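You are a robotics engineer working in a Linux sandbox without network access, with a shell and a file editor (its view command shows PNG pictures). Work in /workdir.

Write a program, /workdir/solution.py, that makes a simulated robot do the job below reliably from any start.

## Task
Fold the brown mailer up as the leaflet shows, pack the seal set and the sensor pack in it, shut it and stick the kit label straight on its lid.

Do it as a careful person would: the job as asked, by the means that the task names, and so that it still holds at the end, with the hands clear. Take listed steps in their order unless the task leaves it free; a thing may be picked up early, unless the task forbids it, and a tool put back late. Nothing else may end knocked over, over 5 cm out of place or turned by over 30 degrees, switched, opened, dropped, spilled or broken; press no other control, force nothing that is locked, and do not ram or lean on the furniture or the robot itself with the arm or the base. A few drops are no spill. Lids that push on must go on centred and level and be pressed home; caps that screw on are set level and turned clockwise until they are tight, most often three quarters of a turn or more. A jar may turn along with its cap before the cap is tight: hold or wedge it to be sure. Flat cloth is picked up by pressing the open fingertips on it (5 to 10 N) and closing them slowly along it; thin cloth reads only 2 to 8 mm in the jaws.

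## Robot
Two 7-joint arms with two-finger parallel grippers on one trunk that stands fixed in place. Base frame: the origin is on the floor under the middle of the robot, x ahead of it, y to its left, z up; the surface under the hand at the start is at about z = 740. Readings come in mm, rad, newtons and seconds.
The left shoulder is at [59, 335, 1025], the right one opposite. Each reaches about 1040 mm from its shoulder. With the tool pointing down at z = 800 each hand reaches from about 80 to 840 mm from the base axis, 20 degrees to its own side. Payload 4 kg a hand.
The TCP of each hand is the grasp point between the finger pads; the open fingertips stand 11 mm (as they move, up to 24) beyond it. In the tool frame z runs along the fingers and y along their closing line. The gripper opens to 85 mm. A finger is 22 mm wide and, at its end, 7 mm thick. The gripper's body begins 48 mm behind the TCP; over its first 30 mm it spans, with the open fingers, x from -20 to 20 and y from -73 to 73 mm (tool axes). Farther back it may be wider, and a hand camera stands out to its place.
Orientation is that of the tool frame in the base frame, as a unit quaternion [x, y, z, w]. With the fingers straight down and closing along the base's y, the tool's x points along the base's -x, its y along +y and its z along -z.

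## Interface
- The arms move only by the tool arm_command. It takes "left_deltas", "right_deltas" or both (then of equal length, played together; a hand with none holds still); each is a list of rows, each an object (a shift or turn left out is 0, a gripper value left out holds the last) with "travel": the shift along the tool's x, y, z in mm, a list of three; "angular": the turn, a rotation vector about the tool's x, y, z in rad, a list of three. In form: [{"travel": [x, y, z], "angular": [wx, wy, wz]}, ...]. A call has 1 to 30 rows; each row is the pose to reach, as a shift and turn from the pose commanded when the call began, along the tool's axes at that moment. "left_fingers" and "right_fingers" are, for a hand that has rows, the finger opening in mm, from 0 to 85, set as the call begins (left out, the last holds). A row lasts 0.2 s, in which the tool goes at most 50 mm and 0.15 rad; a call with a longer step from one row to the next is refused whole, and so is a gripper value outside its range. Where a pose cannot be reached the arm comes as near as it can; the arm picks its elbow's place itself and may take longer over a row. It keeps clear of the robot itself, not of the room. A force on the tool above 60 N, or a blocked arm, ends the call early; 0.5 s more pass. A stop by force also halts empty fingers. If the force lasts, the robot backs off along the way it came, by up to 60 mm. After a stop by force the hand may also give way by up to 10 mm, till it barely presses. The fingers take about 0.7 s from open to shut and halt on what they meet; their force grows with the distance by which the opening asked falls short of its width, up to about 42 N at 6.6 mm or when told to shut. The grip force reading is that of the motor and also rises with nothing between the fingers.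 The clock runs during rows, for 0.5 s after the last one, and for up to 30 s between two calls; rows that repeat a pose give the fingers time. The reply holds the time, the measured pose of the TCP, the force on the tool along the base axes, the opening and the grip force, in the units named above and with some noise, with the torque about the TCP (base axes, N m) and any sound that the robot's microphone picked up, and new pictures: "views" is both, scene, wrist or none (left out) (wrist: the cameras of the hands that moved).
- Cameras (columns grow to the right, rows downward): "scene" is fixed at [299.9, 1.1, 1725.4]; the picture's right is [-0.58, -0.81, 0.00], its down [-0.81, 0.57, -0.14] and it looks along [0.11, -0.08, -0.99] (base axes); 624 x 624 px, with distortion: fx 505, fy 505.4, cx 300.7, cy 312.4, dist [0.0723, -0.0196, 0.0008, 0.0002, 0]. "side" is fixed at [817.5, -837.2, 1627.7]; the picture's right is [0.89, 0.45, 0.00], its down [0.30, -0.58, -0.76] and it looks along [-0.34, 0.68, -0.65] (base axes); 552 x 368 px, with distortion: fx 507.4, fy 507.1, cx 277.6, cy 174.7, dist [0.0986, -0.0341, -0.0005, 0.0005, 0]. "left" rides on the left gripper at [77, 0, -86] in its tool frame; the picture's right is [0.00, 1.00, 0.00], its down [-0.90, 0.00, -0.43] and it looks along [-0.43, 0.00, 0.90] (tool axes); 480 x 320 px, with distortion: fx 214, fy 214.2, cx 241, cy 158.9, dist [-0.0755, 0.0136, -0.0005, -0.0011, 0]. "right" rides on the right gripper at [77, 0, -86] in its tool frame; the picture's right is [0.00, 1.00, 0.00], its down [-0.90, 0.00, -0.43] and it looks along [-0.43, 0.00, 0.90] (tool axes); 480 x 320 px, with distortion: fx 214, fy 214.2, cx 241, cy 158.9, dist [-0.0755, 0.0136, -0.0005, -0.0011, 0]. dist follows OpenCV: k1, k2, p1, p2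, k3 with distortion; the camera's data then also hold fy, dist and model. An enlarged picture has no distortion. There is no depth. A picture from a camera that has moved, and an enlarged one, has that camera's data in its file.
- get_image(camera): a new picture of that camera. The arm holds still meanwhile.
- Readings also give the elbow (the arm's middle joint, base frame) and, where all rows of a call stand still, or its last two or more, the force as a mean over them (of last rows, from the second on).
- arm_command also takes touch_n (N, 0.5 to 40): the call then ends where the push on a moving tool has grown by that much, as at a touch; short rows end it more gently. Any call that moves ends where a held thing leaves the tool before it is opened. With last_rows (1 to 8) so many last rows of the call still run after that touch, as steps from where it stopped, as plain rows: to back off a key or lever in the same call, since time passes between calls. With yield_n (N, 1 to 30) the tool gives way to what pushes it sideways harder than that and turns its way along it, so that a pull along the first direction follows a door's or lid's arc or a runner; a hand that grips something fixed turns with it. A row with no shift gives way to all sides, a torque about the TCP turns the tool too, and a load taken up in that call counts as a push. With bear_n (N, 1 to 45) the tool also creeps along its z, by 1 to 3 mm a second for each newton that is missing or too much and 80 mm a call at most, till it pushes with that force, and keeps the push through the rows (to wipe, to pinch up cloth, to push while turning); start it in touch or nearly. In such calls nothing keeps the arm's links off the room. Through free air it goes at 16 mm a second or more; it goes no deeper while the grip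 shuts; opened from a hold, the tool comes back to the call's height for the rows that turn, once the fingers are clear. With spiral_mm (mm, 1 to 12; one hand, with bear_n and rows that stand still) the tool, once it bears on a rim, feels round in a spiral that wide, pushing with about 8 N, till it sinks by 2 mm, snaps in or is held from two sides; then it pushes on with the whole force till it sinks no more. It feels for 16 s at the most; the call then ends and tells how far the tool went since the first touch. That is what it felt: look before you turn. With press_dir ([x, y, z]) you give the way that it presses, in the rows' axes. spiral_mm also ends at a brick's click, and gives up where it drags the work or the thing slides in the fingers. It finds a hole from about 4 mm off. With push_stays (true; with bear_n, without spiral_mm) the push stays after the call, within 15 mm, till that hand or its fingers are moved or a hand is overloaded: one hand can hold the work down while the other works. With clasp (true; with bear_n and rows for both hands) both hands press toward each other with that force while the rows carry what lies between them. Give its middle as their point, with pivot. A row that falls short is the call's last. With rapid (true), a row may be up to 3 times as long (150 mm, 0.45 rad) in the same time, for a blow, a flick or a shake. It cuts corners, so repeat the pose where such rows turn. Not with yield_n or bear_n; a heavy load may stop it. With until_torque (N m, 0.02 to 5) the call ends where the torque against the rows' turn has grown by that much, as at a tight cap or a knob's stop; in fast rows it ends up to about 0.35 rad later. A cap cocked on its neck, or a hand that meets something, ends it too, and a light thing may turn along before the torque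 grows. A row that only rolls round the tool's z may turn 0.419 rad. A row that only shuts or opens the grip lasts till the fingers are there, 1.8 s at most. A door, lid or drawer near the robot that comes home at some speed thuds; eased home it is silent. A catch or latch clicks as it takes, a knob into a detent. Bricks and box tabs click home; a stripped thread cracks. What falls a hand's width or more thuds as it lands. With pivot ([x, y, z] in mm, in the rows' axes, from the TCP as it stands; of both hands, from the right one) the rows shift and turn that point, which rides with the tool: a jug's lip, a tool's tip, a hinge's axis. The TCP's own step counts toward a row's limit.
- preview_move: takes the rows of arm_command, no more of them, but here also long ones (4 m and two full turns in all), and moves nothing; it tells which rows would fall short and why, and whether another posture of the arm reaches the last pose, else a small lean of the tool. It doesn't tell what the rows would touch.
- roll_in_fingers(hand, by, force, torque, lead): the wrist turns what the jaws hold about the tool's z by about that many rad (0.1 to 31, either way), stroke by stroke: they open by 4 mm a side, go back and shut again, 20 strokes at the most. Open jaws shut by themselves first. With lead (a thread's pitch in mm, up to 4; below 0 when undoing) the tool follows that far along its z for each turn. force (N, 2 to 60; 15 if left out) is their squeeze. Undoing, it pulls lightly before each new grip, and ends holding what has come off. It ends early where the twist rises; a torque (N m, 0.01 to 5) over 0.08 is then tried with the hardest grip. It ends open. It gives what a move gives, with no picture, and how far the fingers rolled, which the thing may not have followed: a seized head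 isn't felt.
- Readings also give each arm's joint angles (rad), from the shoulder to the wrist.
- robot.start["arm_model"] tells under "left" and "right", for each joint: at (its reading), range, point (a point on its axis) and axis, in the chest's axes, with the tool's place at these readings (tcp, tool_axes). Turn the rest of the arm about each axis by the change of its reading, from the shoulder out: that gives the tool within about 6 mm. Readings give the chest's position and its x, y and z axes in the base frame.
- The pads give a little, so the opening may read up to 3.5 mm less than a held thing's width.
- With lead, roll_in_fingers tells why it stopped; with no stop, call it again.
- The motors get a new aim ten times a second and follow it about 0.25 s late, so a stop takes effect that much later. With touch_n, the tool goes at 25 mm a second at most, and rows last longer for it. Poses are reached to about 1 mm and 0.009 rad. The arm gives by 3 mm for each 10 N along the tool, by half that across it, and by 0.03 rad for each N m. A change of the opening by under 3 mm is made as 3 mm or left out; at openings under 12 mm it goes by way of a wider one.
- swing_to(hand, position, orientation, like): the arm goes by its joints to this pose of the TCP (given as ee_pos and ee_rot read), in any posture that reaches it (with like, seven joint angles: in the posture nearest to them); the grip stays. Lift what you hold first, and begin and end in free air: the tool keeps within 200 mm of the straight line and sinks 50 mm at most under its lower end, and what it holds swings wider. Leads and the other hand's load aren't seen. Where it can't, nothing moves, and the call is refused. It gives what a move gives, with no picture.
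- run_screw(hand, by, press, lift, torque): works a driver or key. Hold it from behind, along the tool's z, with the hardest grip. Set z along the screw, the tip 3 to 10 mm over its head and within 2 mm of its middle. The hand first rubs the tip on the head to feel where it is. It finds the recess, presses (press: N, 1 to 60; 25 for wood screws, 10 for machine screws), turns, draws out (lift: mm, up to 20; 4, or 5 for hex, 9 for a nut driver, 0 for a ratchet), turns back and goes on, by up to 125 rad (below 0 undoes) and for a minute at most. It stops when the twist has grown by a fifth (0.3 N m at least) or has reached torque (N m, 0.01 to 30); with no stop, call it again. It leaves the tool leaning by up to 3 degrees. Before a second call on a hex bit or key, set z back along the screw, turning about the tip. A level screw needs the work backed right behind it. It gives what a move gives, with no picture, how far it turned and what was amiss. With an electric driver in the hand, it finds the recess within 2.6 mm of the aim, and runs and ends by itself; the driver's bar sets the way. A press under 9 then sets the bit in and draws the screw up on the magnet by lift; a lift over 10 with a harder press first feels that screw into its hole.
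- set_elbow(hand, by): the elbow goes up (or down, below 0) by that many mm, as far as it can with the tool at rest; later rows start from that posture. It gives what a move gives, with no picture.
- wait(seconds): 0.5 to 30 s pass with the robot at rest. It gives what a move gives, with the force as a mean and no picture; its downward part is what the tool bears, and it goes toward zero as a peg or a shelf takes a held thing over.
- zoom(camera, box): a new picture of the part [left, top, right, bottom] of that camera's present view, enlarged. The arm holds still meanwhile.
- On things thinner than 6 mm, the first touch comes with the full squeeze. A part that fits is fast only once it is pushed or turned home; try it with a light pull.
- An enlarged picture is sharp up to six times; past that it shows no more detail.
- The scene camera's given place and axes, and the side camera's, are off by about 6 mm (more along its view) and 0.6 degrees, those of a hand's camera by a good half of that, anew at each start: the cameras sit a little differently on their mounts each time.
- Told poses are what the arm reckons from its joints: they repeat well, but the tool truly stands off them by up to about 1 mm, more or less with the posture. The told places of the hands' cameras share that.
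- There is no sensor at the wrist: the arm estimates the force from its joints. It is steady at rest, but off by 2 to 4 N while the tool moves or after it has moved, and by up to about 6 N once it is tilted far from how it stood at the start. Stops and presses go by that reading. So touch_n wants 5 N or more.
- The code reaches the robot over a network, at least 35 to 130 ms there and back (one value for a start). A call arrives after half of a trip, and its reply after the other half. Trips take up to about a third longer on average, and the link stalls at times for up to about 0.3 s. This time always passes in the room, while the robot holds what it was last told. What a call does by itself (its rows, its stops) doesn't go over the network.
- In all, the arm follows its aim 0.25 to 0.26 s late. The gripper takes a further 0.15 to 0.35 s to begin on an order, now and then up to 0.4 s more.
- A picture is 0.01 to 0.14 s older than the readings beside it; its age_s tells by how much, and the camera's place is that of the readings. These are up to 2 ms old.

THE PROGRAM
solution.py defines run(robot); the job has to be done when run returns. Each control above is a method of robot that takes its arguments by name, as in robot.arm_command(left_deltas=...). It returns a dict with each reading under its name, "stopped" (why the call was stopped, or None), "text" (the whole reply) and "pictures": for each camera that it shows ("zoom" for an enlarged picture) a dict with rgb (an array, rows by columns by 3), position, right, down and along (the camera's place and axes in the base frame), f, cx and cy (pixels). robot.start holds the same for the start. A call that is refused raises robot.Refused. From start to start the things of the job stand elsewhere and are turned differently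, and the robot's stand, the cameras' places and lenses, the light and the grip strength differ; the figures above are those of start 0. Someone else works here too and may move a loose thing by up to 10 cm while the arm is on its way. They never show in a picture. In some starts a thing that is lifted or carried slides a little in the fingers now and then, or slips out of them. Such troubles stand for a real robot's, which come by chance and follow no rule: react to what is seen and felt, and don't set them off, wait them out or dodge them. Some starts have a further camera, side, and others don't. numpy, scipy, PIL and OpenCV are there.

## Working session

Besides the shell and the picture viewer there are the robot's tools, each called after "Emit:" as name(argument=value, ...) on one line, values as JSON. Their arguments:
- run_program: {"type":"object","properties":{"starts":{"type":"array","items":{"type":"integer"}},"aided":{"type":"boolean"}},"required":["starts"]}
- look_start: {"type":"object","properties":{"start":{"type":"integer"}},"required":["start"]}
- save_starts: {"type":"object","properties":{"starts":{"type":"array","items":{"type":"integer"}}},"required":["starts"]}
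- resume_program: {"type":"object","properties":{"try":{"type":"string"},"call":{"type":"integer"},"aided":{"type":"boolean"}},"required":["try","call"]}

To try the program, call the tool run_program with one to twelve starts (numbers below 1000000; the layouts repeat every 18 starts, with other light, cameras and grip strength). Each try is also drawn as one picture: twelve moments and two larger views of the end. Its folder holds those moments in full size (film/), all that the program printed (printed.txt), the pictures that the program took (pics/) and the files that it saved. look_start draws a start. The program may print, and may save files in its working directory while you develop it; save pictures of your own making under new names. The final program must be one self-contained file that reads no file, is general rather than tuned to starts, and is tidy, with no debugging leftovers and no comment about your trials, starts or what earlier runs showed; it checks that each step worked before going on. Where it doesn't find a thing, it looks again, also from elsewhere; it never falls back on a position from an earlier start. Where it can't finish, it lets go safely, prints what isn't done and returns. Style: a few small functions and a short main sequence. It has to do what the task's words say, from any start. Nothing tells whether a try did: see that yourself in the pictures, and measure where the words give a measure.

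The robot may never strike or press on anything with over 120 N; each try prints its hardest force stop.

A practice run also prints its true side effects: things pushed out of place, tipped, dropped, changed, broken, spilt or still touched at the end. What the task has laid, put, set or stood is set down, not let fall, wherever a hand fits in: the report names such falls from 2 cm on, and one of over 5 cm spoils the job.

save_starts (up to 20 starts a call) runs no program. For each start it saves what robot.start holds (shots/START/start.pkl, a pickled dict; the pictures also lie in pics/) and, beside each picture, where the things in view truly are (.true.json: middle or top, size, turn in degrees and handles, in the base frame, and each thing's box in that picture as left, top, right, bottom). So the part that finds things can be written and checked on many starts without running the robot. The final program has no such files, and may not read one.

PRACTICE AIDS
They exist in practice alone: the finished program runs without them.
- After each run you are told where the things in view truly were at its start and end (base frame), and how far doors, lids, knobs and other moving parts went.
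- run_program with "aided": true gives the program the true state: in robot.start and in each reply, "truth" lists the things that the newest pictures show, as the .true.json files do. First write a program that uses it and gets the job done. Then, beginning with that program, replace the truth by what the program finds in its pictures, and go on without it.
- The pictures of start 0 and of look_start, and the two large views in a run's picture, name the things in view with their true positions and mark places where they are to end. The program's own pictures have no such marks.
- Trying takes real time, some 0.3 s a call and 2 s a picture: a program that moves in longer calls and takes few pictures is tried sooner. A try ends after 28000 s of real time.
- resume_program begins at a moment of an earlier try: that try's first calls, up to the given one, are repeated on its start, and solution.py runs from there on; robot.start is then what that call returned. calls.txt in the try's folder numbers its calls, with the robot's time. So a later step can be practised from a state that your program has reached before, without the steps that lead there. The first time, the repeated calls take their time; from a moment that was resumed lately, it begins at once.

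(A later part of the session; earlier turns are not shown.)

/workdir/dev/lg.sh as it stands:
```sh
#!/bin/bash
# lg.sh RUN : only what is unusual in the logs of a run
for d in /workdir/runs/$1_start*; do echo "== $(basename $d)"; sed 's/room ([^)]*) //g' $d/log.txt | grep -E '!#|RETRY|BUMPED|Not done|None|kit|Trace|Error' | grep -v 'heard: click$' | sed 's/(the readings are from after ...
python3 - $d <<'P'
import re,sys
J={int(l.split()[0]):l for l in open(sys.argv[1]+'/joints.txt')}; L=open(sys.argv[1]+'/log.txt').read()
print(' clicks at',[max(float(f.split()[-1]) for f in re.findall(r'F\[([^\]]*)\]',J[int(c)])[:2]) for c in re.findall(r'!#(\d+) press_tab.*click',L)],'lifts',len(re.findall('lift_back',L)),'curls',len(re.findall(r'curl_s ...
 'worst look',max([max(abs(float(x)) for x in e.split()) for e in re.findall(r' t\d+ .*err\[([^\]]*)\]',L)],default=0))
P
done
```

Emit:
run_program(starts=[35,22,23,24,25], aided=true)

```text
start 35: the program ran to its end; ended at 1177 s after 617 calls; force stops 0; side effects: none; picture: runs/066_start35/film.png
truly, at the start (base frame, mm): brown mailer middle [333.0, 135.0, 741.0], turned -114.0 degrees; seal set middle [328.0, 446.0, 748.0], turned 61.0 degrees; brown mailer inside top [337.0, 134.0, 743.0], turned -114.0 degrees; sensor pack middle [561.0, 332.0, 748.0], turned -119.0 degrees; kit label middle [390.0, -220.0, 815.0], turned -72.0 degrees; brown mailer right lid wing middle [440.0, -18.0, 741.0], turned to 0.0 degrees (shut 90.0, open 0.0); label dispenser middle [471.0, -194.0, 797.0], turned -72.0 degrees; brown mailer right back ear middle [362.0, 6.0, 741.0], turned to 0.0 degrees (shut 90.0, open 0.0); brown mailer lid middle [478.0, 72.0, 741.0], turned to -0.0 degrees (shut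 90.0, open 0.0); brown mailer tuck flap middle [547.0, 42.0, 741.0], turned to -0.0 degrees (shut 90.0, open 0.0); brown mailer back wall middle [407.0, 103.0, 741.0], turned to -0.0 degrees (shut 90.0, open 0.0); brown mailer right outer wall middle [286.0, 28.0, 741.0], turned to -0.0 degrees (shut 90.0, open 0.0); brown mailer right wall top middle [274.0, -1.0, 741.0], turned to -0.0 degrees (shut 90.0, open 0.0); brown mailer right inner wall middle [261.0, -29.0, 741.0], turned to -0.0 degrees (shut 90.0, open 0.0); brown mailer left lid wing middle [518.0, 161.0, 741.0], turned to 0.0 degrees (shut 90.0, open 0.0); leaflet middle [737.0, 74.0, 873.0], turned -83.0 degrees
truly, at the end (base frame, mm): brown mailer middle [484.0, 54.0, 741.0], turned -73.0 degrees; seal set middle [476.0, 86.0, 751.0], turned 16.0 degrees; brown mailer inside top [488.0, 55.0, 743.0], turned -73.0 degrees; sensor pack middle [496.0, 24.0, 751.0], turned -162.0 degrees; kit label middle [390.0, -220.0, 815.0], turned -72.0 degrees; brown mailer tuck flap middle [583.0, 83.0, 912.0], turned to 0.8 degrees (shut 90.0, open 0.0); brown mailer right lid wing middle [582.0, -19.0, 844.0], turned to 0.0 degrees (shut 90.0, open 0.0); brown mailer right wall top middle [509.0, -28.0, 798.0], turned to 91.3 degrees (shut 90.0, open 0.0); label dispenser middle [471.0, -194.0, 797.0], turned -72.0 degrees; brown mailer lid middle [554.0, 75.0, 844.0], turned to -23.6 degrees (shut 90.0, open 0.0); brown mailer right front ear middle [481.0, -36.0, 769.0], turned to 89.4 degrees (shut 90.0, open 0.0); brown mailer right outer wall middle [510.0, -31.0, 770.0], turned to 89.5 degrees (shut 90.0, open 0.0); brown mailer right inner wall middle [508.0, -24.0, 771.0], turned to 88.0 degrees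 (shut 90.0, open 0.0); brown mailer right back ear middle [537.0, -19.0, 769.0], turned to 89.4 degrees (shut 90.0, open 0.0); brown mailer front wall middle [435.0, 39.0, 770.0], turned to 90.0 degrees (shut 90.0, open 0.0); brown mailer left wall top middle [460.0, 135.0, 799.0], turned to 80.4 degrees (shut 90.0, open 0.0)
truly, parts that move: brown mailer right lid wing turns from 90 (shut) to 0 (open) degrees: 0 at the start, -0.2 to 0.1 on the way, 0 at the end; brown mailer right back ear turns from 90 (shut) to 0 (open) degrees: 0 at the start, -50.6 to 167.9 on the way, 89.4 at the end; brown mailer lid turns from 90 (shut) to 0 (open) degrees: -0 at the start, -25.2 to 42.2 on the way, -23.6 at the end; brown mailer tuck flap turns from 90 (shut) to 0 (open) degrees: -0 at the start, -0 to 4.6 on the way, 0.8 at the end; brown mailer back wall turns from 90 (shut) to 0 (open) degrees: -0 at the start, -1.3 to 157.4 on the way, 89.4 at the end; brown mailer right outer wall turns from 90 (shut) to 0 (open) degrees: -0 at the start, -1.2 to 90.5 on the way, 89.5 at the end; brown mailer right wall top turns from 90 (shut) to 0 (open) degrees: -0 at the start, -0.9 to 94.3 on the way, 91.3 at the end; brown mailer right inner wall turns from 90 (shut) to 0 (open) degrees: -0 at the start, -0 to 127.6 on the way, 88 at the end
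Not done: could not fold the lid's flaps; the steps after it are left undone too.

start 22: the program ran to its end; ended at 873 s after 472 calls; force stops 0; side effects: none; picture: runs/066_start22/film.png
truly, at the start (base frame, mm): brown mailer middle [421.0, 29.0, 741.0], turned -108.0 degrees; seal set middle [475.0, 371.0, 748.0], turned 19.0 degrees; brown mailer inside top [425.0, 27.0, 743.0], turned -108.0 degrees; sensor pack middle [625.0, 271.0, 748.0], turned 149.0 degrees; kit label middle [569.0, -243.0, 815.0], turned -120.0 degrees; brown mailer right lid wing middle [541.0, -114.0, 741.0], turned to 0.0 degrees (shut 90.0, open 0.0); brown mailer right back ear middle [462.0, -98.0, 741.0], turned to 0.0 degrees (shut 90.0, open 0.0); brown mailer lid middle [572.0, -21.0, 741.0], turned to -0.0 degrees (shut 90.0, open 0.0); label dispenser middle [643.0, -286.0, 797.0], turned -120.0 degrees; brown mailer back wall middle [497.0, 4.0, 741.0], turned to -0.0 degrees (shut 90.0, open 0.0); brown mailer tuck flap middle [643.0, -44.0, 741.0], turned to -0.0 degrees (shut 90.0, open 0.0); brown mailer right outer wall middle [385.0, -83.0, 741.0], turned to -0.0 degrees (shut 90.0, open 0.0); brown mailer right wall top middle [375.0, -113.0, 741.0], turned to -0.0 degrees (shut 90.0, open 0.0); brown mailer right inner wall middle [365.0, -142.0, 741.0], turned to -0.0 degrees (shut 90.0, open 0.0); brown mailer left inner wall middle [477.0, 200.0, 741.0], turned to -0.0 degrees (shut 90.0, open 0.0); brown mailer left wall top middle [467.0, 170.0, 741.0], turned to -0.0 degrees (shut 90.0, open 0.0)
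truly, at the end (base frame, mm): brown mailer middle [417.0, 91.0, 741.0], turned -89.0 degrees; seal set middle [418.0, 124.0, 751.0], turned 0.0 degrees; brown mailer inside top [421.0, 91.0, 743.0], turned -89.0 degrees; sensor pack middle [420.0, 55.0, 751.0], turned -177.0 degrees; kit label middle [420.0, 72.0, 798.0], turned -90.0 degrees; brown mailer left wall top middle [415.0, 176.0, 799.0], turned to 80.5 degrees (shut 90.0, open 0.0); brown mailer right wall top middle [420.0, 6.0, 799.0], turned to 90.0 degrees (shut 90.0, open 0.0); brown mailer left outer wall middle [415.0, 179.0, 770.0], turned to 89.6 degrees (shut 90.0, open 0.0); brown mailer right outer wall middle [420.0, 2.0, 770.0], turned to 89.5 degrees (shut 90.0, open 0.0); brown mailer left inner wall middle [415.0, 172.0, 772.0], turned to 98.7 degrees (shut 90.0, open 0.0); brown mailer left front ear middle [386.0, 175.0, 769.0], turned to 89.4 degrees (shut 90.0, open 0.0); brown mailer left back ear middle [444.0, 177.0, 768.0], turned to 89.5 degrees (shut 90.0, open 0.0); brown mailer right inner wall middle [420.0, 9.0, 771.0], turned to 89.3 degrees (shut 90.0, open 0.0); brown mailer right front ear middle [390.0, 5.0, 769.0], turned to 89.4 degrees (shut 90.0, open 0.0); brown mailer left lid wing middle [417.0, 163.0, 776.0], turned to 103.1 degrees (shut 90.0, open 0.0); brown mailer right back ear middle [448.0, 6.0, 768.0], turned to 89.4 degrees (shut 90.0, open 0.0)
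truly, parts that move: brown mailer right lid wing turns from 90 (shut) to 0 (open) degrees: 0 at the start, 0 to 172 on the way, 102.9 at the end; brown mailer right back ear turns from 90 (shut) to 0 (open) degrees: 0 at the start, -42.5 to 167.8 on the way, 89.4 at the end; brown mailer lid turns from 90 (shut) to 0 (open) degrees: -0 at the start, -3.5 to 91.5 on the way, 91.5 at the end; brown mailer back wall turns from 90 (shut) to 0 (open) degrees: -0 at the start, -1.3 to 154.7 on the way, 91.1 at the end; brown mailer tuck flap turns from 90 (shut) to 0 (open) degrees: -0 at the start, -0 to 116 on the way, 88 at the end; brown mailer right outer wall turns from 90 (shut) to 0 (open) degrees: -0 at the start, -1.3 to 90.5 on the way, 89.5 at the end; brown mailer right wall top turns from 90 (shut) to 0 (open) degrees: -0 at the start, -2.4 to 94.4 on the way, 90 at the end; brown mailer right inner wall turns from 90 (shut) to 0 (open) degrees: -0 at the start, -0 to 134.1 on the way, 89.3 at the end
 #472 label_on_lid:1127 kit  (420,70,-89) err[-0.4 -1.5  0.7]

start 23: the program ran to its end; ended at 867 s after 441 calls; force stops 0; side effects: none; picture: runs/066_start23/film.png
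truly, at the start (base frame, mm): brown mailer middle [450.0, -52.0, 741.0], turned -128.0 degrees; seal set middle [667.0, 173.0, 748.0], turned -129.0 degrees; brown mailer inside top [454.0, -54.0, 743.0], turned -128.0 degrees; sensor pack middle [611.0, 409.0, 748.0], turned -58.0 degrees; kit label middle [550.0, -387.0, 815.0], turned -72.0 degrees; label dispenser middle [631.0, -360.0, 797.0], turned -72.0 degrees; brown mailer right lid wing middle [516.0, -226.0, 741.0], turned to 0.0 degrees (shut 90.0, open 0.0); brown mailer tuck flap middle [634.0, -195.0, 741.0], turned to -0.0 degrees (shut 90.0, open 0.0); brown mailer lid middle [575.0, -149.0, 741.0], turned to -0.0 degrees (shut 90.0, open 0.0); brown mailer right back ear middle [447.0, -185.0, 741.0], turned to 0.0 degrees (shut 90.0, open 0.0); brown mailer back wall middle [514.0, -101.0, 741.0], turned to -0.0 degrees (shut 90.0, open 0.0); brown mailer left lid wing middle [636.0, -72.0, 741.0], turned to 0.0 degrees (shut 90.0, open 0.0); brown mailer right outer wall middle [379.0, -144.0, 741.0], turned to -0.0 degrees (shut 90.0, open 0.0); brown mailer right wall top middle [359.0, -169.0, 741.0], turned to -0.0 degrees (shut 90.0, open 0.0); brown mailer right inner wall middle [340.0, -194.0, 741.0], turned to -0.0 degrees (shut 90.0, open 0.0); brown mailer left back ear middle [578.0, -15.0, 741.0], turned to 0.0 degrees (shut 90.0, open 0.0)
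truly, at the end (base frame, mm): brown mailer middle [417.0, 91.0, 741.0], turned -87.0 degrees; seal set middle [416.0, 124.0, 751.0], turned -178.0 degrees; brown mailer inside top [421.0, 92.0, 743.0], turned -87.0 degrees; sensor pack middle [417.0, 56.0, 751.0], turned 4.0 degrees; kit label middle [417.0, 73.0, 798.0], turned -84.0 degrees; brown mailer left wall top middle [413.0, 177.0, 799.0], turned to 83.3 degrees (shut 90.0, open 0.0); brown mailer right wall top middle [421.0, 6.0, 799.0], turned to 78.3 degrees (shut 90.0, open 0.0); brown mailer left outer wall middle [413.0, 180.0, 770.0], turned to 89.5 degrees (shut 90.0, open 0.0); brown mailer right outer wall middle [421.0, 3.0, 770.0], turned to 89.6 degrees (shut 90.0, open 0.0); brown mailer left inner wall middle [413.0, 173.0, 772.0], turned to 96.0 degrees (shut 90.0, open 0.0); brown mailer right inner wall middle [421.0, 10.0, 772.0], turned to 100.9 degrees (shut 90.0, open 0.0); brown mailer left front ear middle [383.0, 175.0, 769.0], turned to 89.4 degrees (shut 90.0, open 0.0); brown mailer left back ear middle [441.0, 178.0, 768.0], turned to 89.5 degrees (shut 90.0, open 0.0); brown mailer right front ear middle [392.0, 5.0, 769.0], turned to 89.5 degrees (shut 90.0, open 0.0); brown mailer right back ear middle [449.0, 8.0, 768.0], turned to 89.5 degrees (shut 90.0, open 0.0); brown mailer left lid wing middle [414.0, 164.0, 776.0], turned to 103.2 degrees (shut 90.0, open 0.0)
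truly, parts that move: brown mailer right lid wing turns from 90 (shut) to 0 (open) degrees: 0 at the start, 0 to 172 on the way, 102.9 at the end; brown mailer tuck flap turns from 90 (shut) to 0 (open) degrees: -0 at the start, -0 to 116 on the way, 88 at the end; brown mailer lid turns from 90 (shut) to 0 (open) degrees: -0 at the start, -2.9 to 91.5 on the way, 91.5 at the end; brown mailer right back ear turns from 90 (shut) to 0 (open) degrees: 0 at the start, -40.4 to 171.7 on the way, 89.5 at the end; brown mailer back wall turns from 90 (shut) to 0 (open) degrees: -0 at the start, -1.3 to 154 on the way, 91.1 at the end; brown mailer left lid wing turns from 90 (shut) to 0 (open) degrees: 0 at the start, 0 to 172 on the way, 103.2 at the end; brown mailer right outer wall turns from 90 (shut) to 0 (open) degrees: -0 at the start, -1.2 to 90.5 on the way, 89.6 at the end; brown mailer right wall top turns from 90 (shut) to 0 (open) degrees: -0 at the start, -1.4 to 81.1 on the way, 78.3 at the end
 #441 label_on_lid:1127 kit  (417,72,-84) err[ 0.3 -1.3 -0. ]

start 24: the program ran to its end; ended at 972 s after 507 calls; force stops 0; side effects: none; picture: runs/066_start24/film.png
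truly, at the start (base frame, mm): brown mailer middle [549.0, 11.0, 741.0], turned 105.0 degrees; seal set middle [328.0, 288.0, 748.0], turned -137.0 degrees; brown mailer inside top [545.0, 10.0, 743.0], turned 105.0 degrees; sensor pack middle [527.0, 354.0, 748.0], turned 108.0 degrees; kit label middle [507.0, -370.0, 815.0], turned -59.0 degrees; brown mailer left lid wing middle [420.0, -123.0, 741.0], turned to 0.0 degrees (shut 90.0, open 0.0); brown mailer right inner wall middle [504.0, 186.0, 741.0], turned to -0.0 degrees (shut 90.0, open 0.0); brown mailer left back ear middle [500.0, -112.0, 741.0], turned to 0.0 degrees (shut 90.0, open 0.0); brown mailer right wall top middle [512.0, 156.0, 741.0], turned to -0.0 degrees (shut 90.0, open 0.0); brown mailer lid middle [396.0, -28.0, 741.0], turned to -0.0 degrees (shut 90.0, open 0.0); brown mailer right front ear middle [598.0, 135.0, 741.0], turned to -0.0 degrees (shut 90.0, open 0.0); brown mailer back wall middle [472.0, -9.0, 741.0], turned to -0.0 degrees (shut 90.0, open 0.0); brown mailer left outer wall middle [578.0, -102.0, 741.0], turned to -0.0 degrees (shut 90.0, open 0.0); brown mailer tuck flap middle [323.0, -47.0, 741.0], turned to -0.0 degrees (shut 90.0, open 0.0); brown mailer left wall top middle [586.0, -133.0, 741.0], turned to -0.0 degrees (shut 90.0, open 0.0); brown mailer left inner wall middle [594.0, -163.0, 741.0], turned to -0.0 degrees (shut 90.0, open 0.0)
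truly, at the end (base frame, mm): brown mailer middle [416.0, 89.0, 741.0], turned -87.0 degrees; seal set middle [414.0, 126.0, 751.0], turned -178.0 degrees; brown mailer inside top [420.0, 90.0, 743.0], turned -87.0 degrees; sensor pack middle [419.0, 56.0, 751.0], turned 3.0 degrees; kit label middle [419.0, 71.0, 798.0], turned -83.0 degrees; brown mailer left wall top middle [411.0, 174.0, 799.0], turned to 78.6 degrees (shut 90.0, open 0.0); brown mailer right wall top middle [421.0, 4.0, 799.0], turned to 77.7 degrees (shut 90.0, open 0.0); brown mailer left outer wall middle [411.0, 178.0, 770.0], turned to 89.6 degrees (shut 90.0, open 0.0); brown mailer right outer wall middle [421.0, 1.0, 770.0], turned to 89.6 degrees (shut 90.0, open 0.0); brown mailer left inner wall middle [411.0, 171.0, 772.0], turned to 100.5 degrees (shut 90.0, open 0.0); brown mailer right inner wall middle [421.0, 8.0, 772.0], turned to 101.4 degrees (shut 90.0, open 0.0); brown mailer left front ear middle [382.0, 173.0, 769.0], turned to 89.5 degrees (shut 90.0, open 0.0); brown mailer left back ear middle [439.0, 176.0, 768.0], turned to 89.5 degrees (shut 90.0, open 0.0); brown mailer right front ear middle [392.0, 3.0, 769.0], turned to 89.5 degrees (shut 90.0, open 0.0); brown mailer right back ear middle [449.0, 6.0, 768.0], turned to 89.5 degrees (shut 90.0, open 0.0); brown mailer left lid wing middle [413.0, 162.0, 776.0], turned to 103.1 degrees (shut 90.0, open 0.0)
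truly, parts that move: brown mailer left lid wing turns from 90 (shut) to 0 (open) degrees: 0 at the start, 0 to 172 on the way, 103.1 at the end; brown mailer right inner wall turns from 90 (shut) to 0 (open) degrees: -0 at the start, -0 to 131.2 on the way, 101.4 at the end; brown mailer left back ear turns from 90 (shut) to 0 (open) degrees: 0 at the start, -42.4 to 171.9 on the way, 89.5 at the end; brown mailer right wall top turns from 90 (shut) to 0 (open) degrees: -0 at the start, -0.8 to 81.4 on the way, 77.7 at the end; brown mailer lid turns from 90 (shut) to 0 (open) degrees: -0 at the start, -3.8 to 91.5 on the way, 91.5 at the end; brown mailer right front ear turns from 90 (shut) to 0 (open) degrees: -0 at the start, -59.5 to 170.6 on the way, 89.5 at the end; brown mailer back wall turns from 90 (shut) to 0 (open) degrees: -0 at the start, -1.4 to 154.8 on the way, 91.1 at the end; brown mailer left outer wall turns from 90 (shut) to 0 (open) degrees: -0 at the start, -3.8 to 90.6 on the way, 89.6 at the end
 #507 label_on_lid:1127 kit  (419,71,-83) err[-0.3 -0.3  0.4]

start 25: the program ran to its end; ended at 831 s after 425 calls; force stops 0; side effects: none; picture: runs/066_start25/film.png
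truly, at the start (base frame, mm): brown mailer middle [332.0, -89.0, 741.0], turned -74.0 degrees; seal set middle [362.0, 184.0, 748.0], turned 19.0 degrees; brown mailer inside top [336.0, -88.0, 743.0], turned -74.0 degrees; sensor pack middle [614.0, 227.0, 748.0], turned 106.0 degrees; kit label middle [497.0, -364.0, 815.0], turned -69.0 degrees; label dispenser middle [576.0, -333.0, 797.0], turned -69.0 degrees; brown mailer left lid wing middle [459.0, 48.0, 741.0], turned to 0.0 degrees (shut 90.0, open 0.0); brown mailer right back ear middle [437.0, -172.0, 741.0], turned to 0.0 degrees (shut 90.0, open 0.0); brown mailer left back ear middle [379.0, 35.0, 741.0], turned to 0.0 degrees (shut 90.0, open 0.0); brown mailer right lid wing middle [512.0, -140.0, 741.0], turned to 0.0 degrees (shut 90.0, open 0.0); brown mailer right inner wall middle [381.0, -263.0, 741.0], turned to -0.0 degrees (shut 90.0, open 0.0); brown mailer right wall top middle [373.0, -233.0, 741.0], turned to -0.0 degrees (shut 90.0, open 0.0); brown mailer right outer wall middle [364.0, -202.0, 741.0], turned to -0.0 degrees (shut 90.0, open 0.0); brown mailer left inner wall middle [284.0, 84.0, 741.0], turned to -0.0 degrees (shut 90.0, open 0.0); brown mailer left wall top middle [292.0, 54.0, 741.0], turned to -0.0 degrees (shut 90.0, open 0.0); brown mailer lid middle [485.0, -46.0, 741.0], turned to -0.0 degrees (shut 90.0, open 0.0)
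truly, at the end (base frame, mm): brown mailer middle [415.0, 93.0, 741.0], turned -89.0 degrees; seal set middle [415.0, 128.0, 751.0], turned -1.0 degrees; brown mailer inside top [419.0, 93.0, 743.0], turned -89.0 degrees; sensor pack middle [418.0, 58.0, 751.0], turned 2.0 degrees; kit label middle [418.0, 74.0, 798.0], turned -84.0 degrees; brown mailer right wall top middle [417.0, 8.0, 799.0], turned to 74.7 degrees (shut 90.0, open 0.0); brown mailer left wall top middle [413.0, 178.0, 799.0], turned to 77.4 degrees (shut 90.0, open 0.0); brown mailer right outer wall middle [417.0, 4.0, 770.0], turned to 89.7 degrees (shut 90.0, open 0.0); brown mailer left outer wall middle [413.0, 181.0, 770.0], turned to 89.6 degrees (shut 90.0, open 0.0); brown mailer right inner wall middle [417.0, 11.0, 773.0], turned to 104.4 degrees (shut 90.0, open 0.0); brown mailer left inner wall middle [413.0, 174.0, 772.0], turned to 101.7 degrees (shut 90.0, open 0.0); brown mailer right front ear middle [387.0, 7.0, 769.0], turned to 89.5 degrees (shut 90.0, open 0.0); brown mailer right back ear middle [445.0, 8.0, 768.0], turned to 89.5 degrees (shut 90.0, open 0.0); brown mailer left front ear middle [384.0, 177.0, 769.0], turned to 89.5 degrees (shut 90.0, open 0.0); brown mailer left back ear middle [442.0, 178.0, 768.0], turned to 89.5 degrees (shut 90.0, open 0.0); brown mailer right lid wing middle [417.0, 20.0, 776.0], turned to 103.0 degrees (shut 90.0, open 0.0)
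truly, parts that move: brown mailer left lid wing turns from 90 (shut) to 0 (open) degrees: 0 at the start, 0 to 172 on the way, 102.3 at the end; brown mailer right back ear turns from 90 (shut) to 0 (open) degrees: 0 at the start, -45.1 to 170 on the way, 89.5 at the end; brown mailer left back ear turns from 90 (shut) to 0 (open) degrees: 0 at the start, -45.1 to 169.7 on the way, 89.5 at the end; brown mailer right lid wing turns from 90 (shut) to 0 (open) degrees: 0 at the start, 0 to 172 on the way, 103 at the end; brown mailer right inner wall turns from 90 (shut) to 0 (open) degrees: -0 at the start, -0 to 131.5 on the way, 104.4 at the end; brown mailer right wall top turns from 90 (shut) to 0 (open) degrees: -0 at the start, -2.4 to 79.8 on the way, 74.7 at the end; brown mailer right outer wall turns from 90 (shut) to 0 (open) degrees: -0 at the start, -1.4 to 90.5 on the way, 89.7 at the end; brown mailer left inner wall turns from 90 (shut) to 0 (open) degrees: -0 at the start, -0 to 139.6 on the way, 101.7 at the end
 #425 label_on_lid:1127 kit  (417,73,-84) err[-1.  -0.8 -0.4]
```

```bash
cd /workdir/dev; ./lg.sh 066 | grep -v "kit  ("
```

```text
== 066_start22
   !#225 press_tab:895 heard: click | stopped in row 3 (right hand): left
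 #340 lies_well:951 sens None err
   RETRY #342 pack the sensor pack
 #418 label_on_lid:1127 kit  None err
 clicks at [3.0, 2.0] lifts 2 curls 2 worst look 1.7
== 066_start23
 #387 label_on_lid:1127 kit  None err
 clicks at [43.0, 5.0] lifts 2 curls 2 worst look 3.6
== 066_start24
   RETRY #193 fold the right ears in
 #453 label_on_lid:1127 kit  None err
 clicks at [48.0, 20.0] lifts 2 curls 2 worst look 1.0
== 066_start25
 #371 label_on_lid:1127 kit  None err
 clicks at [45.0, 21.0] lifts 2 curls 2 worst look 0.7
== 066_start35
   RETRY #213 set the walls upright
   RETRY #234 set the walls upright
   RETRY #255 set the walls upright
   !#334 press_tab:895 heard: click | stopped in row 3 (right hand): left
   RETRY #419 pack the seal set
   RETRY #495 fold the lid's flaps
   RETRY #527 fold the lid's flaps
   RETRY #556 fold the lid's flaps
   RETRY #585 fold the lid's flaps
   RETRY #614 fold the lid's flaps
Not done: could not fold the lid's flaps; the steps after it are left undone too.
 clicks at [4.0, 2.0] lifts 2 curls 2 worst look 1.6
```

```bash
cd /workdir/dev; sed 's/room ([^)]*) //g' ../runs/066_start35/log.txt | sed -n '7,30p' | cut -c1-210;  grep -E '^(46[3-9]|47[0-9]) ' ../runs/066_start35/joints.txt | sed 's/\] [-0-9. ]* F/] F/g' | cut -c1-150; grep -B1 -A2 'RETRY #193' ../runs/066_start24/log.txt | cut -c1-200;  grep -B1 -A1 'RETRY #342' ../runs/066_start22/log.txt | cut -c1-200
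```

```text
 #192 t381 fold_ears:798 (405,212,270) err[ 0.2 -1.2 -0.2] left front ear~76 left back ear~85 | lfe=77 rfe=75 lbe=84 rbe=85
 #213 t415 square_walls:814 (405,212,270) err[ 0.2 -0.6 -0.3] front~81 back~70 | lfe=77 rfe=75 lbe=84 rbe=85 lW=-45
   RETRY #213 set the walls upright
 #234 t452 square_walls:814 (406,212,270) err[ 0.4 -1.2 -0.4] front~82 back~71 | lfe=77 rfe=75 lbe=84 rbe=85 lW=-60
   RETRY #234 set the walls upright
 #255 t488 square_walls:814 (406,211,269) err[ 0.5 -1.1 -0.5] front~82 back~71 | lfe=77 rfe=75 lbe=84 rbe=85 lW=-63
   RETRY #255 set the walls upright
 #276 t522 square_walls:814 (407,212,269) err[ 0.5 -1.4  0.3] front~82 back~75 | lfe=77 rfe=75 lbe=84 rbe=85 lW=-65
 #300 t568 curl_side:879 (404,211,-90) err[ 0. -1. -0.] right outer~44 | F=90 B=74 lid=-21 lfe=77 rfe=87 lbe=84 rbe=85 rO=43
   !#334 press_tab:895 heard: click | stopped in row 3 (right hand): left
 #375 t696 curl_side:879 (456,56,-90) err[-0.2 -1.1  0.4] left outer~41 | F=90 B=89 lid=-21 lfe=86 rfe=89 lbe=84 rbe=89 rO=90 rT=92 rI=88
   !#399 press_tab:895 heard: click
 #416 look_around:553 seal (530,496,-180) err[-10.7 -10.9 -89.7]
   RETRY #419 pack the seal set
 #445 look_around:553 sens (756,415,-89) err[-5.1 -3.4  0.8]
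 #495 t919 fold_lid:1042 (482,54,-74) err[-0.4 -1.6 -0. ] left wing~1 right wing~-0 tuck~0 | F=90 B=89 lid=-24 rfe=89 rbe=89 rO=90 rT=91 rI=88
   RETRY #495 fold the lid's flaps
 #527 t980 fold_lid:1042 (483,53,-74) err[-0.4 -1.5 -0.4] left wing~-0 right wing~-2 tuck~-1 | F=90 B=89 lid=-24 rfe=89 rbe=89 rO=90 rT=91 rI=88
   RETRY #527 fold the lid's flaps
 #556 t1043 fold_lid:1042 (483,54,-73) err[-0.7 -1.6 -0.2] left wing~111 right wing~-2 tuck~0 | F=90 B=89 lid=-24 rfe=89 rbe=89 rO=90 rT=91 rI=88
   RETRY #556 fold the lid's flaps
 #585 t1106 fold_lid:1042 (483,54,-73) err[-0.3 -1.4 -0.3] left wing~115 right wing~-0 tuck~2 | F=90 B=89 lid=-24 rfe=89 rbe=89 rO=90 rT=91 rI=88
   RETRY #585 fold the lid's flaps
 #614 t1169 fold_lid:1042 (483,54,-74) err[-0.3 -1.5 -0.4] left wing~111 right wing~-1 tuck~3 | F=90 B=89 lid=-24 rfe=89 rbe=89 rO=90 rT=91 rI=88
463 relax:482 l [454. 325. 963.] F[-1. -0.  0.] w47 | r [ 458. -212.  963.] F[-2. -1. -2.] w30 |
464 fold_lid:1026 l [494. 234. 938.] F[1. 1. 3.] w60 | r [ 458. -212.  963.] F[-2. -1. -2.] w30 |
466 fold_lid:1028 l [499. 116. 888.] F[1. 1. 2.] w60 | r [ 458. -212.  963.] F[-2. -1. -2.] w30 |
467 fold_lid:1029 l [500. 121. 891.] F[1. 0. 2.] w0 | r [ 458. -212.  963.] F[-2. -1. -2.] w30 |
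468 fold_lid:1030 l [471. 228. 892.] F[1. 0. 2.] w0 | r [ 458. -212.  963.] F[-2. -1. -2.] w30 |
469 fold_lid:1031 l [471. 227. 891.] F[ 1. -0.  2.] w0 | r [468. -12. 938.] F[-2. -2. -4.] w30 |
470 pinch_wing:1006 l [471. 227. 891.] F[1. 0. 2.] w0 | r [529.  52. 872.] F[-0. -1. -3.] w50 |
471 pinch_wing:1007 l [471. 227. 891.] F[1. 0. 2.] w0 | r [473.  92. 867.] F[-1. -2. -3.] w50 |
472 pinch_wing:1008 l [471. 227. 891.] F[1. 0. 2.] w0 | r [472.  93. 868.] F[-1. -2. -3.] w0 |
473 fold_lid:1033 l [471. 227. 891.] F[1. 0. 2.] w50 | r [473.  93. 868.] F[-1. -2. -3.] w0 |
474 pinch_wing:1006 l [528. 278. 872.] F[1. 0. 3.] w50 | r [472.  93. 868.] F[-1. -2. -3.] w0 |
475 pinch_wing:1007 l [473. 238. 868.] F[1. 0. 2.] w50 | r [472.  93. 868.] F[-1. -2. -3.] w0 |
476 pinch_wing:1008 l [472. 238. 868.] F[ 1. -1.  3.] w0 | r [472.  93. 868.] F[-1. -2. -3.] w0 |
477 free_wing:1012 l [472. 238. 868.] F[ 1. -0.  3.] w0 | r [450.  96. 865.] F[-1. -1. -4.] w71 |
478 free_wing:1013 l [472. 238. 868.] F[0. 0. 2.] w0 | r [444. -10. 935.] F[-1. -1. -4.] w71 |
479 bend_tuck:1019 l [472. 238. 868.] F[1. 0. 2.] w0 | r [493. 118. 942.] F[-1. -1. -3.] w0 |
 #193 t383 fold_ears:798 (406,101,270) err[0.2 0.3 0.3] right front ear~58 right back ear~88 | lfe=-34 rfe=72 lbe=-26 rbe=90
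   RETRY #193 fold the right ears in
 #210 t415 fold_ears:798 (406,100,270) err[0.1 0.2 0.4] right front ear~82 right back ear~90 | lfe=-33 rfe=88 lbe=-26 rbe=90
 #231 t455 fold_ears:798 (406,100,271) err[ 0.1 -0.3 -0.3] left front ear~73 left back ear~87 | lfe=76 rfe=88 lbe=87 rbe=90
 #340 lies_well:951 sens None err
   RETRY #342 pack the sensor pack
 #390 t729 fold_lid:1042 (421,89,-88) err[ 1.6 -0.9 -0.2] left wing~100 right wing~105 tuck~59 | tuck=55 rfe=89 lbe=90 rbe=89 lO=90 lT=80 rO=90 rT=90 rI=89 lW=104 rW=103
```

```bash
cd /workdir/dev; wc -l p/*.py; cat p/a_core.py p/b_shapes.py
```

```text
  108 p/a_core.py
   58 p/b_shapes.py
  227 p/c_view.py
  131 p/d_arms.py
  158 p/e_room.py
  258 p/f_walls.py
   40 p/g_pack.py
   95 p/h_lid.py
   87 p/i_label.py
   30 p/z_run.py
 1192 total
"""Folds the brown mailer, packs the seal set and the sensor pack, shuts it and sticks the kit label on.

Lengths are in mm and angles in degrees. The mailer's frame has its origin under the middle of
the base panel, u to the right, v toward the lid and z up.
"""
import re
from contextlib import suppress

import cv2
import numpy as np
from scipy.ndimage import distance_transform_edt
from scipy.optimize import least_squares
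from scipy.spatial.transform import Rotation

TABLE = 740.0
CARD = 2.8
LEFT, RIGHT = -1, 1
NAME = {LEFT: "left", RIGHT: "right"}
U, V, UP = np.eye(3)


class Failed(Exception):
    """A step could not be done."""


class Bumped(Failed):
    """A hand ran into something."""


# ---------------------------------------------------------------- geometry

def vec(*parts):
    return np.array(parts, float)


def sin(degrees):
    return np.sin(np.radians(degrees))


def cos(degrees):
    return np.cos(np.radians(degrees))


def wrap(degrees, period=360):
    return (degrees + period / 2) % period - period / 2


def turn(axis, degrees):
    return Rotation.from_rotvec(axis * np.radians(degrees)).as_matrix()


def steps(first, last, step):
    return np.linspace(first, last, int(np.ceil(abs(last - first) / step)) + 1)


def arc(hinge, outward, radius, angle):
    return hinge + radius * (outward * cos(angle) + UP * sin(angle))


def finger_reach(opening):
    """How far the fingertips stand beyond the TCP."""
    return np.sqrt(57.5 ** 2 - (opening / 2 - 5.5) ** 2) - 33


def attitude(side, heading=0, out=0, back=0):
    """Tool axes for a hand that points down. heading turns the camera from the lid's side
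    outward; out and back lean the wrist outward and toward the lid."""
    down = np.array([V, U, -UP]).T
    return turn(U, -back) @ turn(V, side * out) @ turn(UP, -side * heading) @ down


def lowest(tool, opening=0):
    """How far the lowest corner of the fingertips is under their middle."""
    return 11 * abs(tool[2, 0]) + (opening / 2 + 7) * abs(tool[2, 1])


class Frame:
    """A frame on the table: x, y and the direction of its u axis."""

    def __init__(self, x, y, yaw=-90):
        self.x, self.y, self.yaw = x, y, yaw
        self.origin = vec(x, y, TABLE)
        self.axes = turn(UP, yaw)

    def world(self, points):
        return self.origin + np.asarray(points, float) @ self.axes.T

    def local(self, points):
        return (np.asarray(points, float) - self.origin) @ self.axes

    def shifted(self, by, turned=0):
        return Frame(*self.world(by)[:2], self.yaw + turned)

    def distance(self, other):
        return np.hypot(self.x - other.x, self.y - other.y)

    def pose(self, point, tool, opening=0, finger=None):
        """The TCP pose that puts the middle of the fingertips at a point or, with a direction
        given as finger, the inner tip edge of the finger on that side."""
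        offset = vec(0, 0, finger_reach(opening))
        if finger is not None:
            offset[1] = np.sign(tool[:, 1] @ finger) * opening / 2
        return self.world(point - tool @ offset), self.axes @ tool


MIDDLE = Frame(480, 0)


# ---------------------------------------------------------------- shapes of the things

def rectangle(half_width, length, first=0):
    return [(-half_width, first), (half_width, first), (half_width, length), (-half_width, length)]


def slab(outline, bottom, top):
    """The corners of a convex body with an outline in u and v."""
    return np.array([(u, v, z) for u, v in outline for z in (bottom, top)], float)


EAR = [(2, 0), (2, 42.5), (6, 46.5), (38, 46.5), (53, 21), (54.5, 0)]
WING = [(0.5, 0), (6.5, 16), (13, 25), (20.5, 32), (37, 43.5), (45, 47.5), (74.5, 47.5), (92, 0)]
TUCK = [(-72, 0), (72, 0), (72, 30), (65, 44), (50, 50), (-50, 50), (-65, 44), (-72, 30)]

# name: (parent, direction from the parent, distance of the crease, outline along and from the crease)
PANELS = {"front": ("base", -V, 51.5, rectangle(85, 56)), "back": ("base", V, 51.5, rectangle(85, 57)),
          "lid": ("back", V, 57, rectangle(77, 99.7)), "tuck": ("lid", V, 99.7, TUCK)}
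for hand, name in NAME.items():
    PANELS.update({f"{name} front ear": ("front", hand * U, 85, EAR), f"{name} back ear": ("back", hand * U, 85, EAR),
                   f"{name} wing": ("lid", hand * U, 77, WING),
                   f"{name} outer": ("base", hand * U, 88, rectangle(52.5, 57)),
                   f"{name} top": (f"{name} outer", V, 57, rectangle(48, 7)),
                   f"{name} inner": (f"{name} top", V, 7, [(-48, 0), (48, 0), (45.5, 54.5), (-45.5, 54.5)])})


def mailer_shape(folds):
    """The mailer's panels as convex bodies, with its creases folded by these angles."""
    placed = {"base": (UP * CARD / 2, np.eye(3))}
    bodies = [slab(rectangle(88, 51.5, -51.5), 0, CARD)]
    for name, (parent, outward, distance, outline) in PANELS.items():
        origin, axes = placed[parent]
        c, s = cos(folds.get(name, 0)), sin(folds.get(name, 0))
        origin = origin + axes @ outward * distance
        axes = axes @ np.array([abs(outward[[1, 0, 2]]), c * outward + s * UP, c * UP - s * outward]).T
        placed[name] = origin, axes
        bodies.append(origin + slab(outline, -CARD / 2, CARD / 2) @ axes.T)
    return bodies


class Thing:
    """A thing to find: its kind of surface, the least part of it that shows as such, the colour that
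    marks it, what is seen round it, and convex bodies. The first is the thing itself, long along v;
    the others are joined to it."""

    def __init__(self, name, kind, fill, mark, grounds, *bodies):
        self.name, self.kind, self.fill, self.mark, self.grounds, self.bodies = name, kind, fill, mark, grounds, bodies
        self.width = np.ptp(bodies[0][:, 0])
        self.top = bodies[0][:, 2].max()


SEAL_SET = Thing("seal set", "pack", 0.35, "blue", ("table", "card"), slab(rectangle(25, 35, -35), 0, 16))
SENSOR_PACK = Thing("sensor pack", "pack", 0.35, "yellow", ("table", "card"), slab(rectangle(20, 40, -40), 0, 17))
LABEL = Thing("kit label", "white", 0.74, "white", ("table",), slab(rectangle(26, 36, -36), 75, 75),
              slab(rectangle(33, 70, 3.5), 74, 74), slab(rectangle(29, 155, 80), 74, 100))
DISPENSER = slab(rectangle(45, 170, -38), 0, 0)
```

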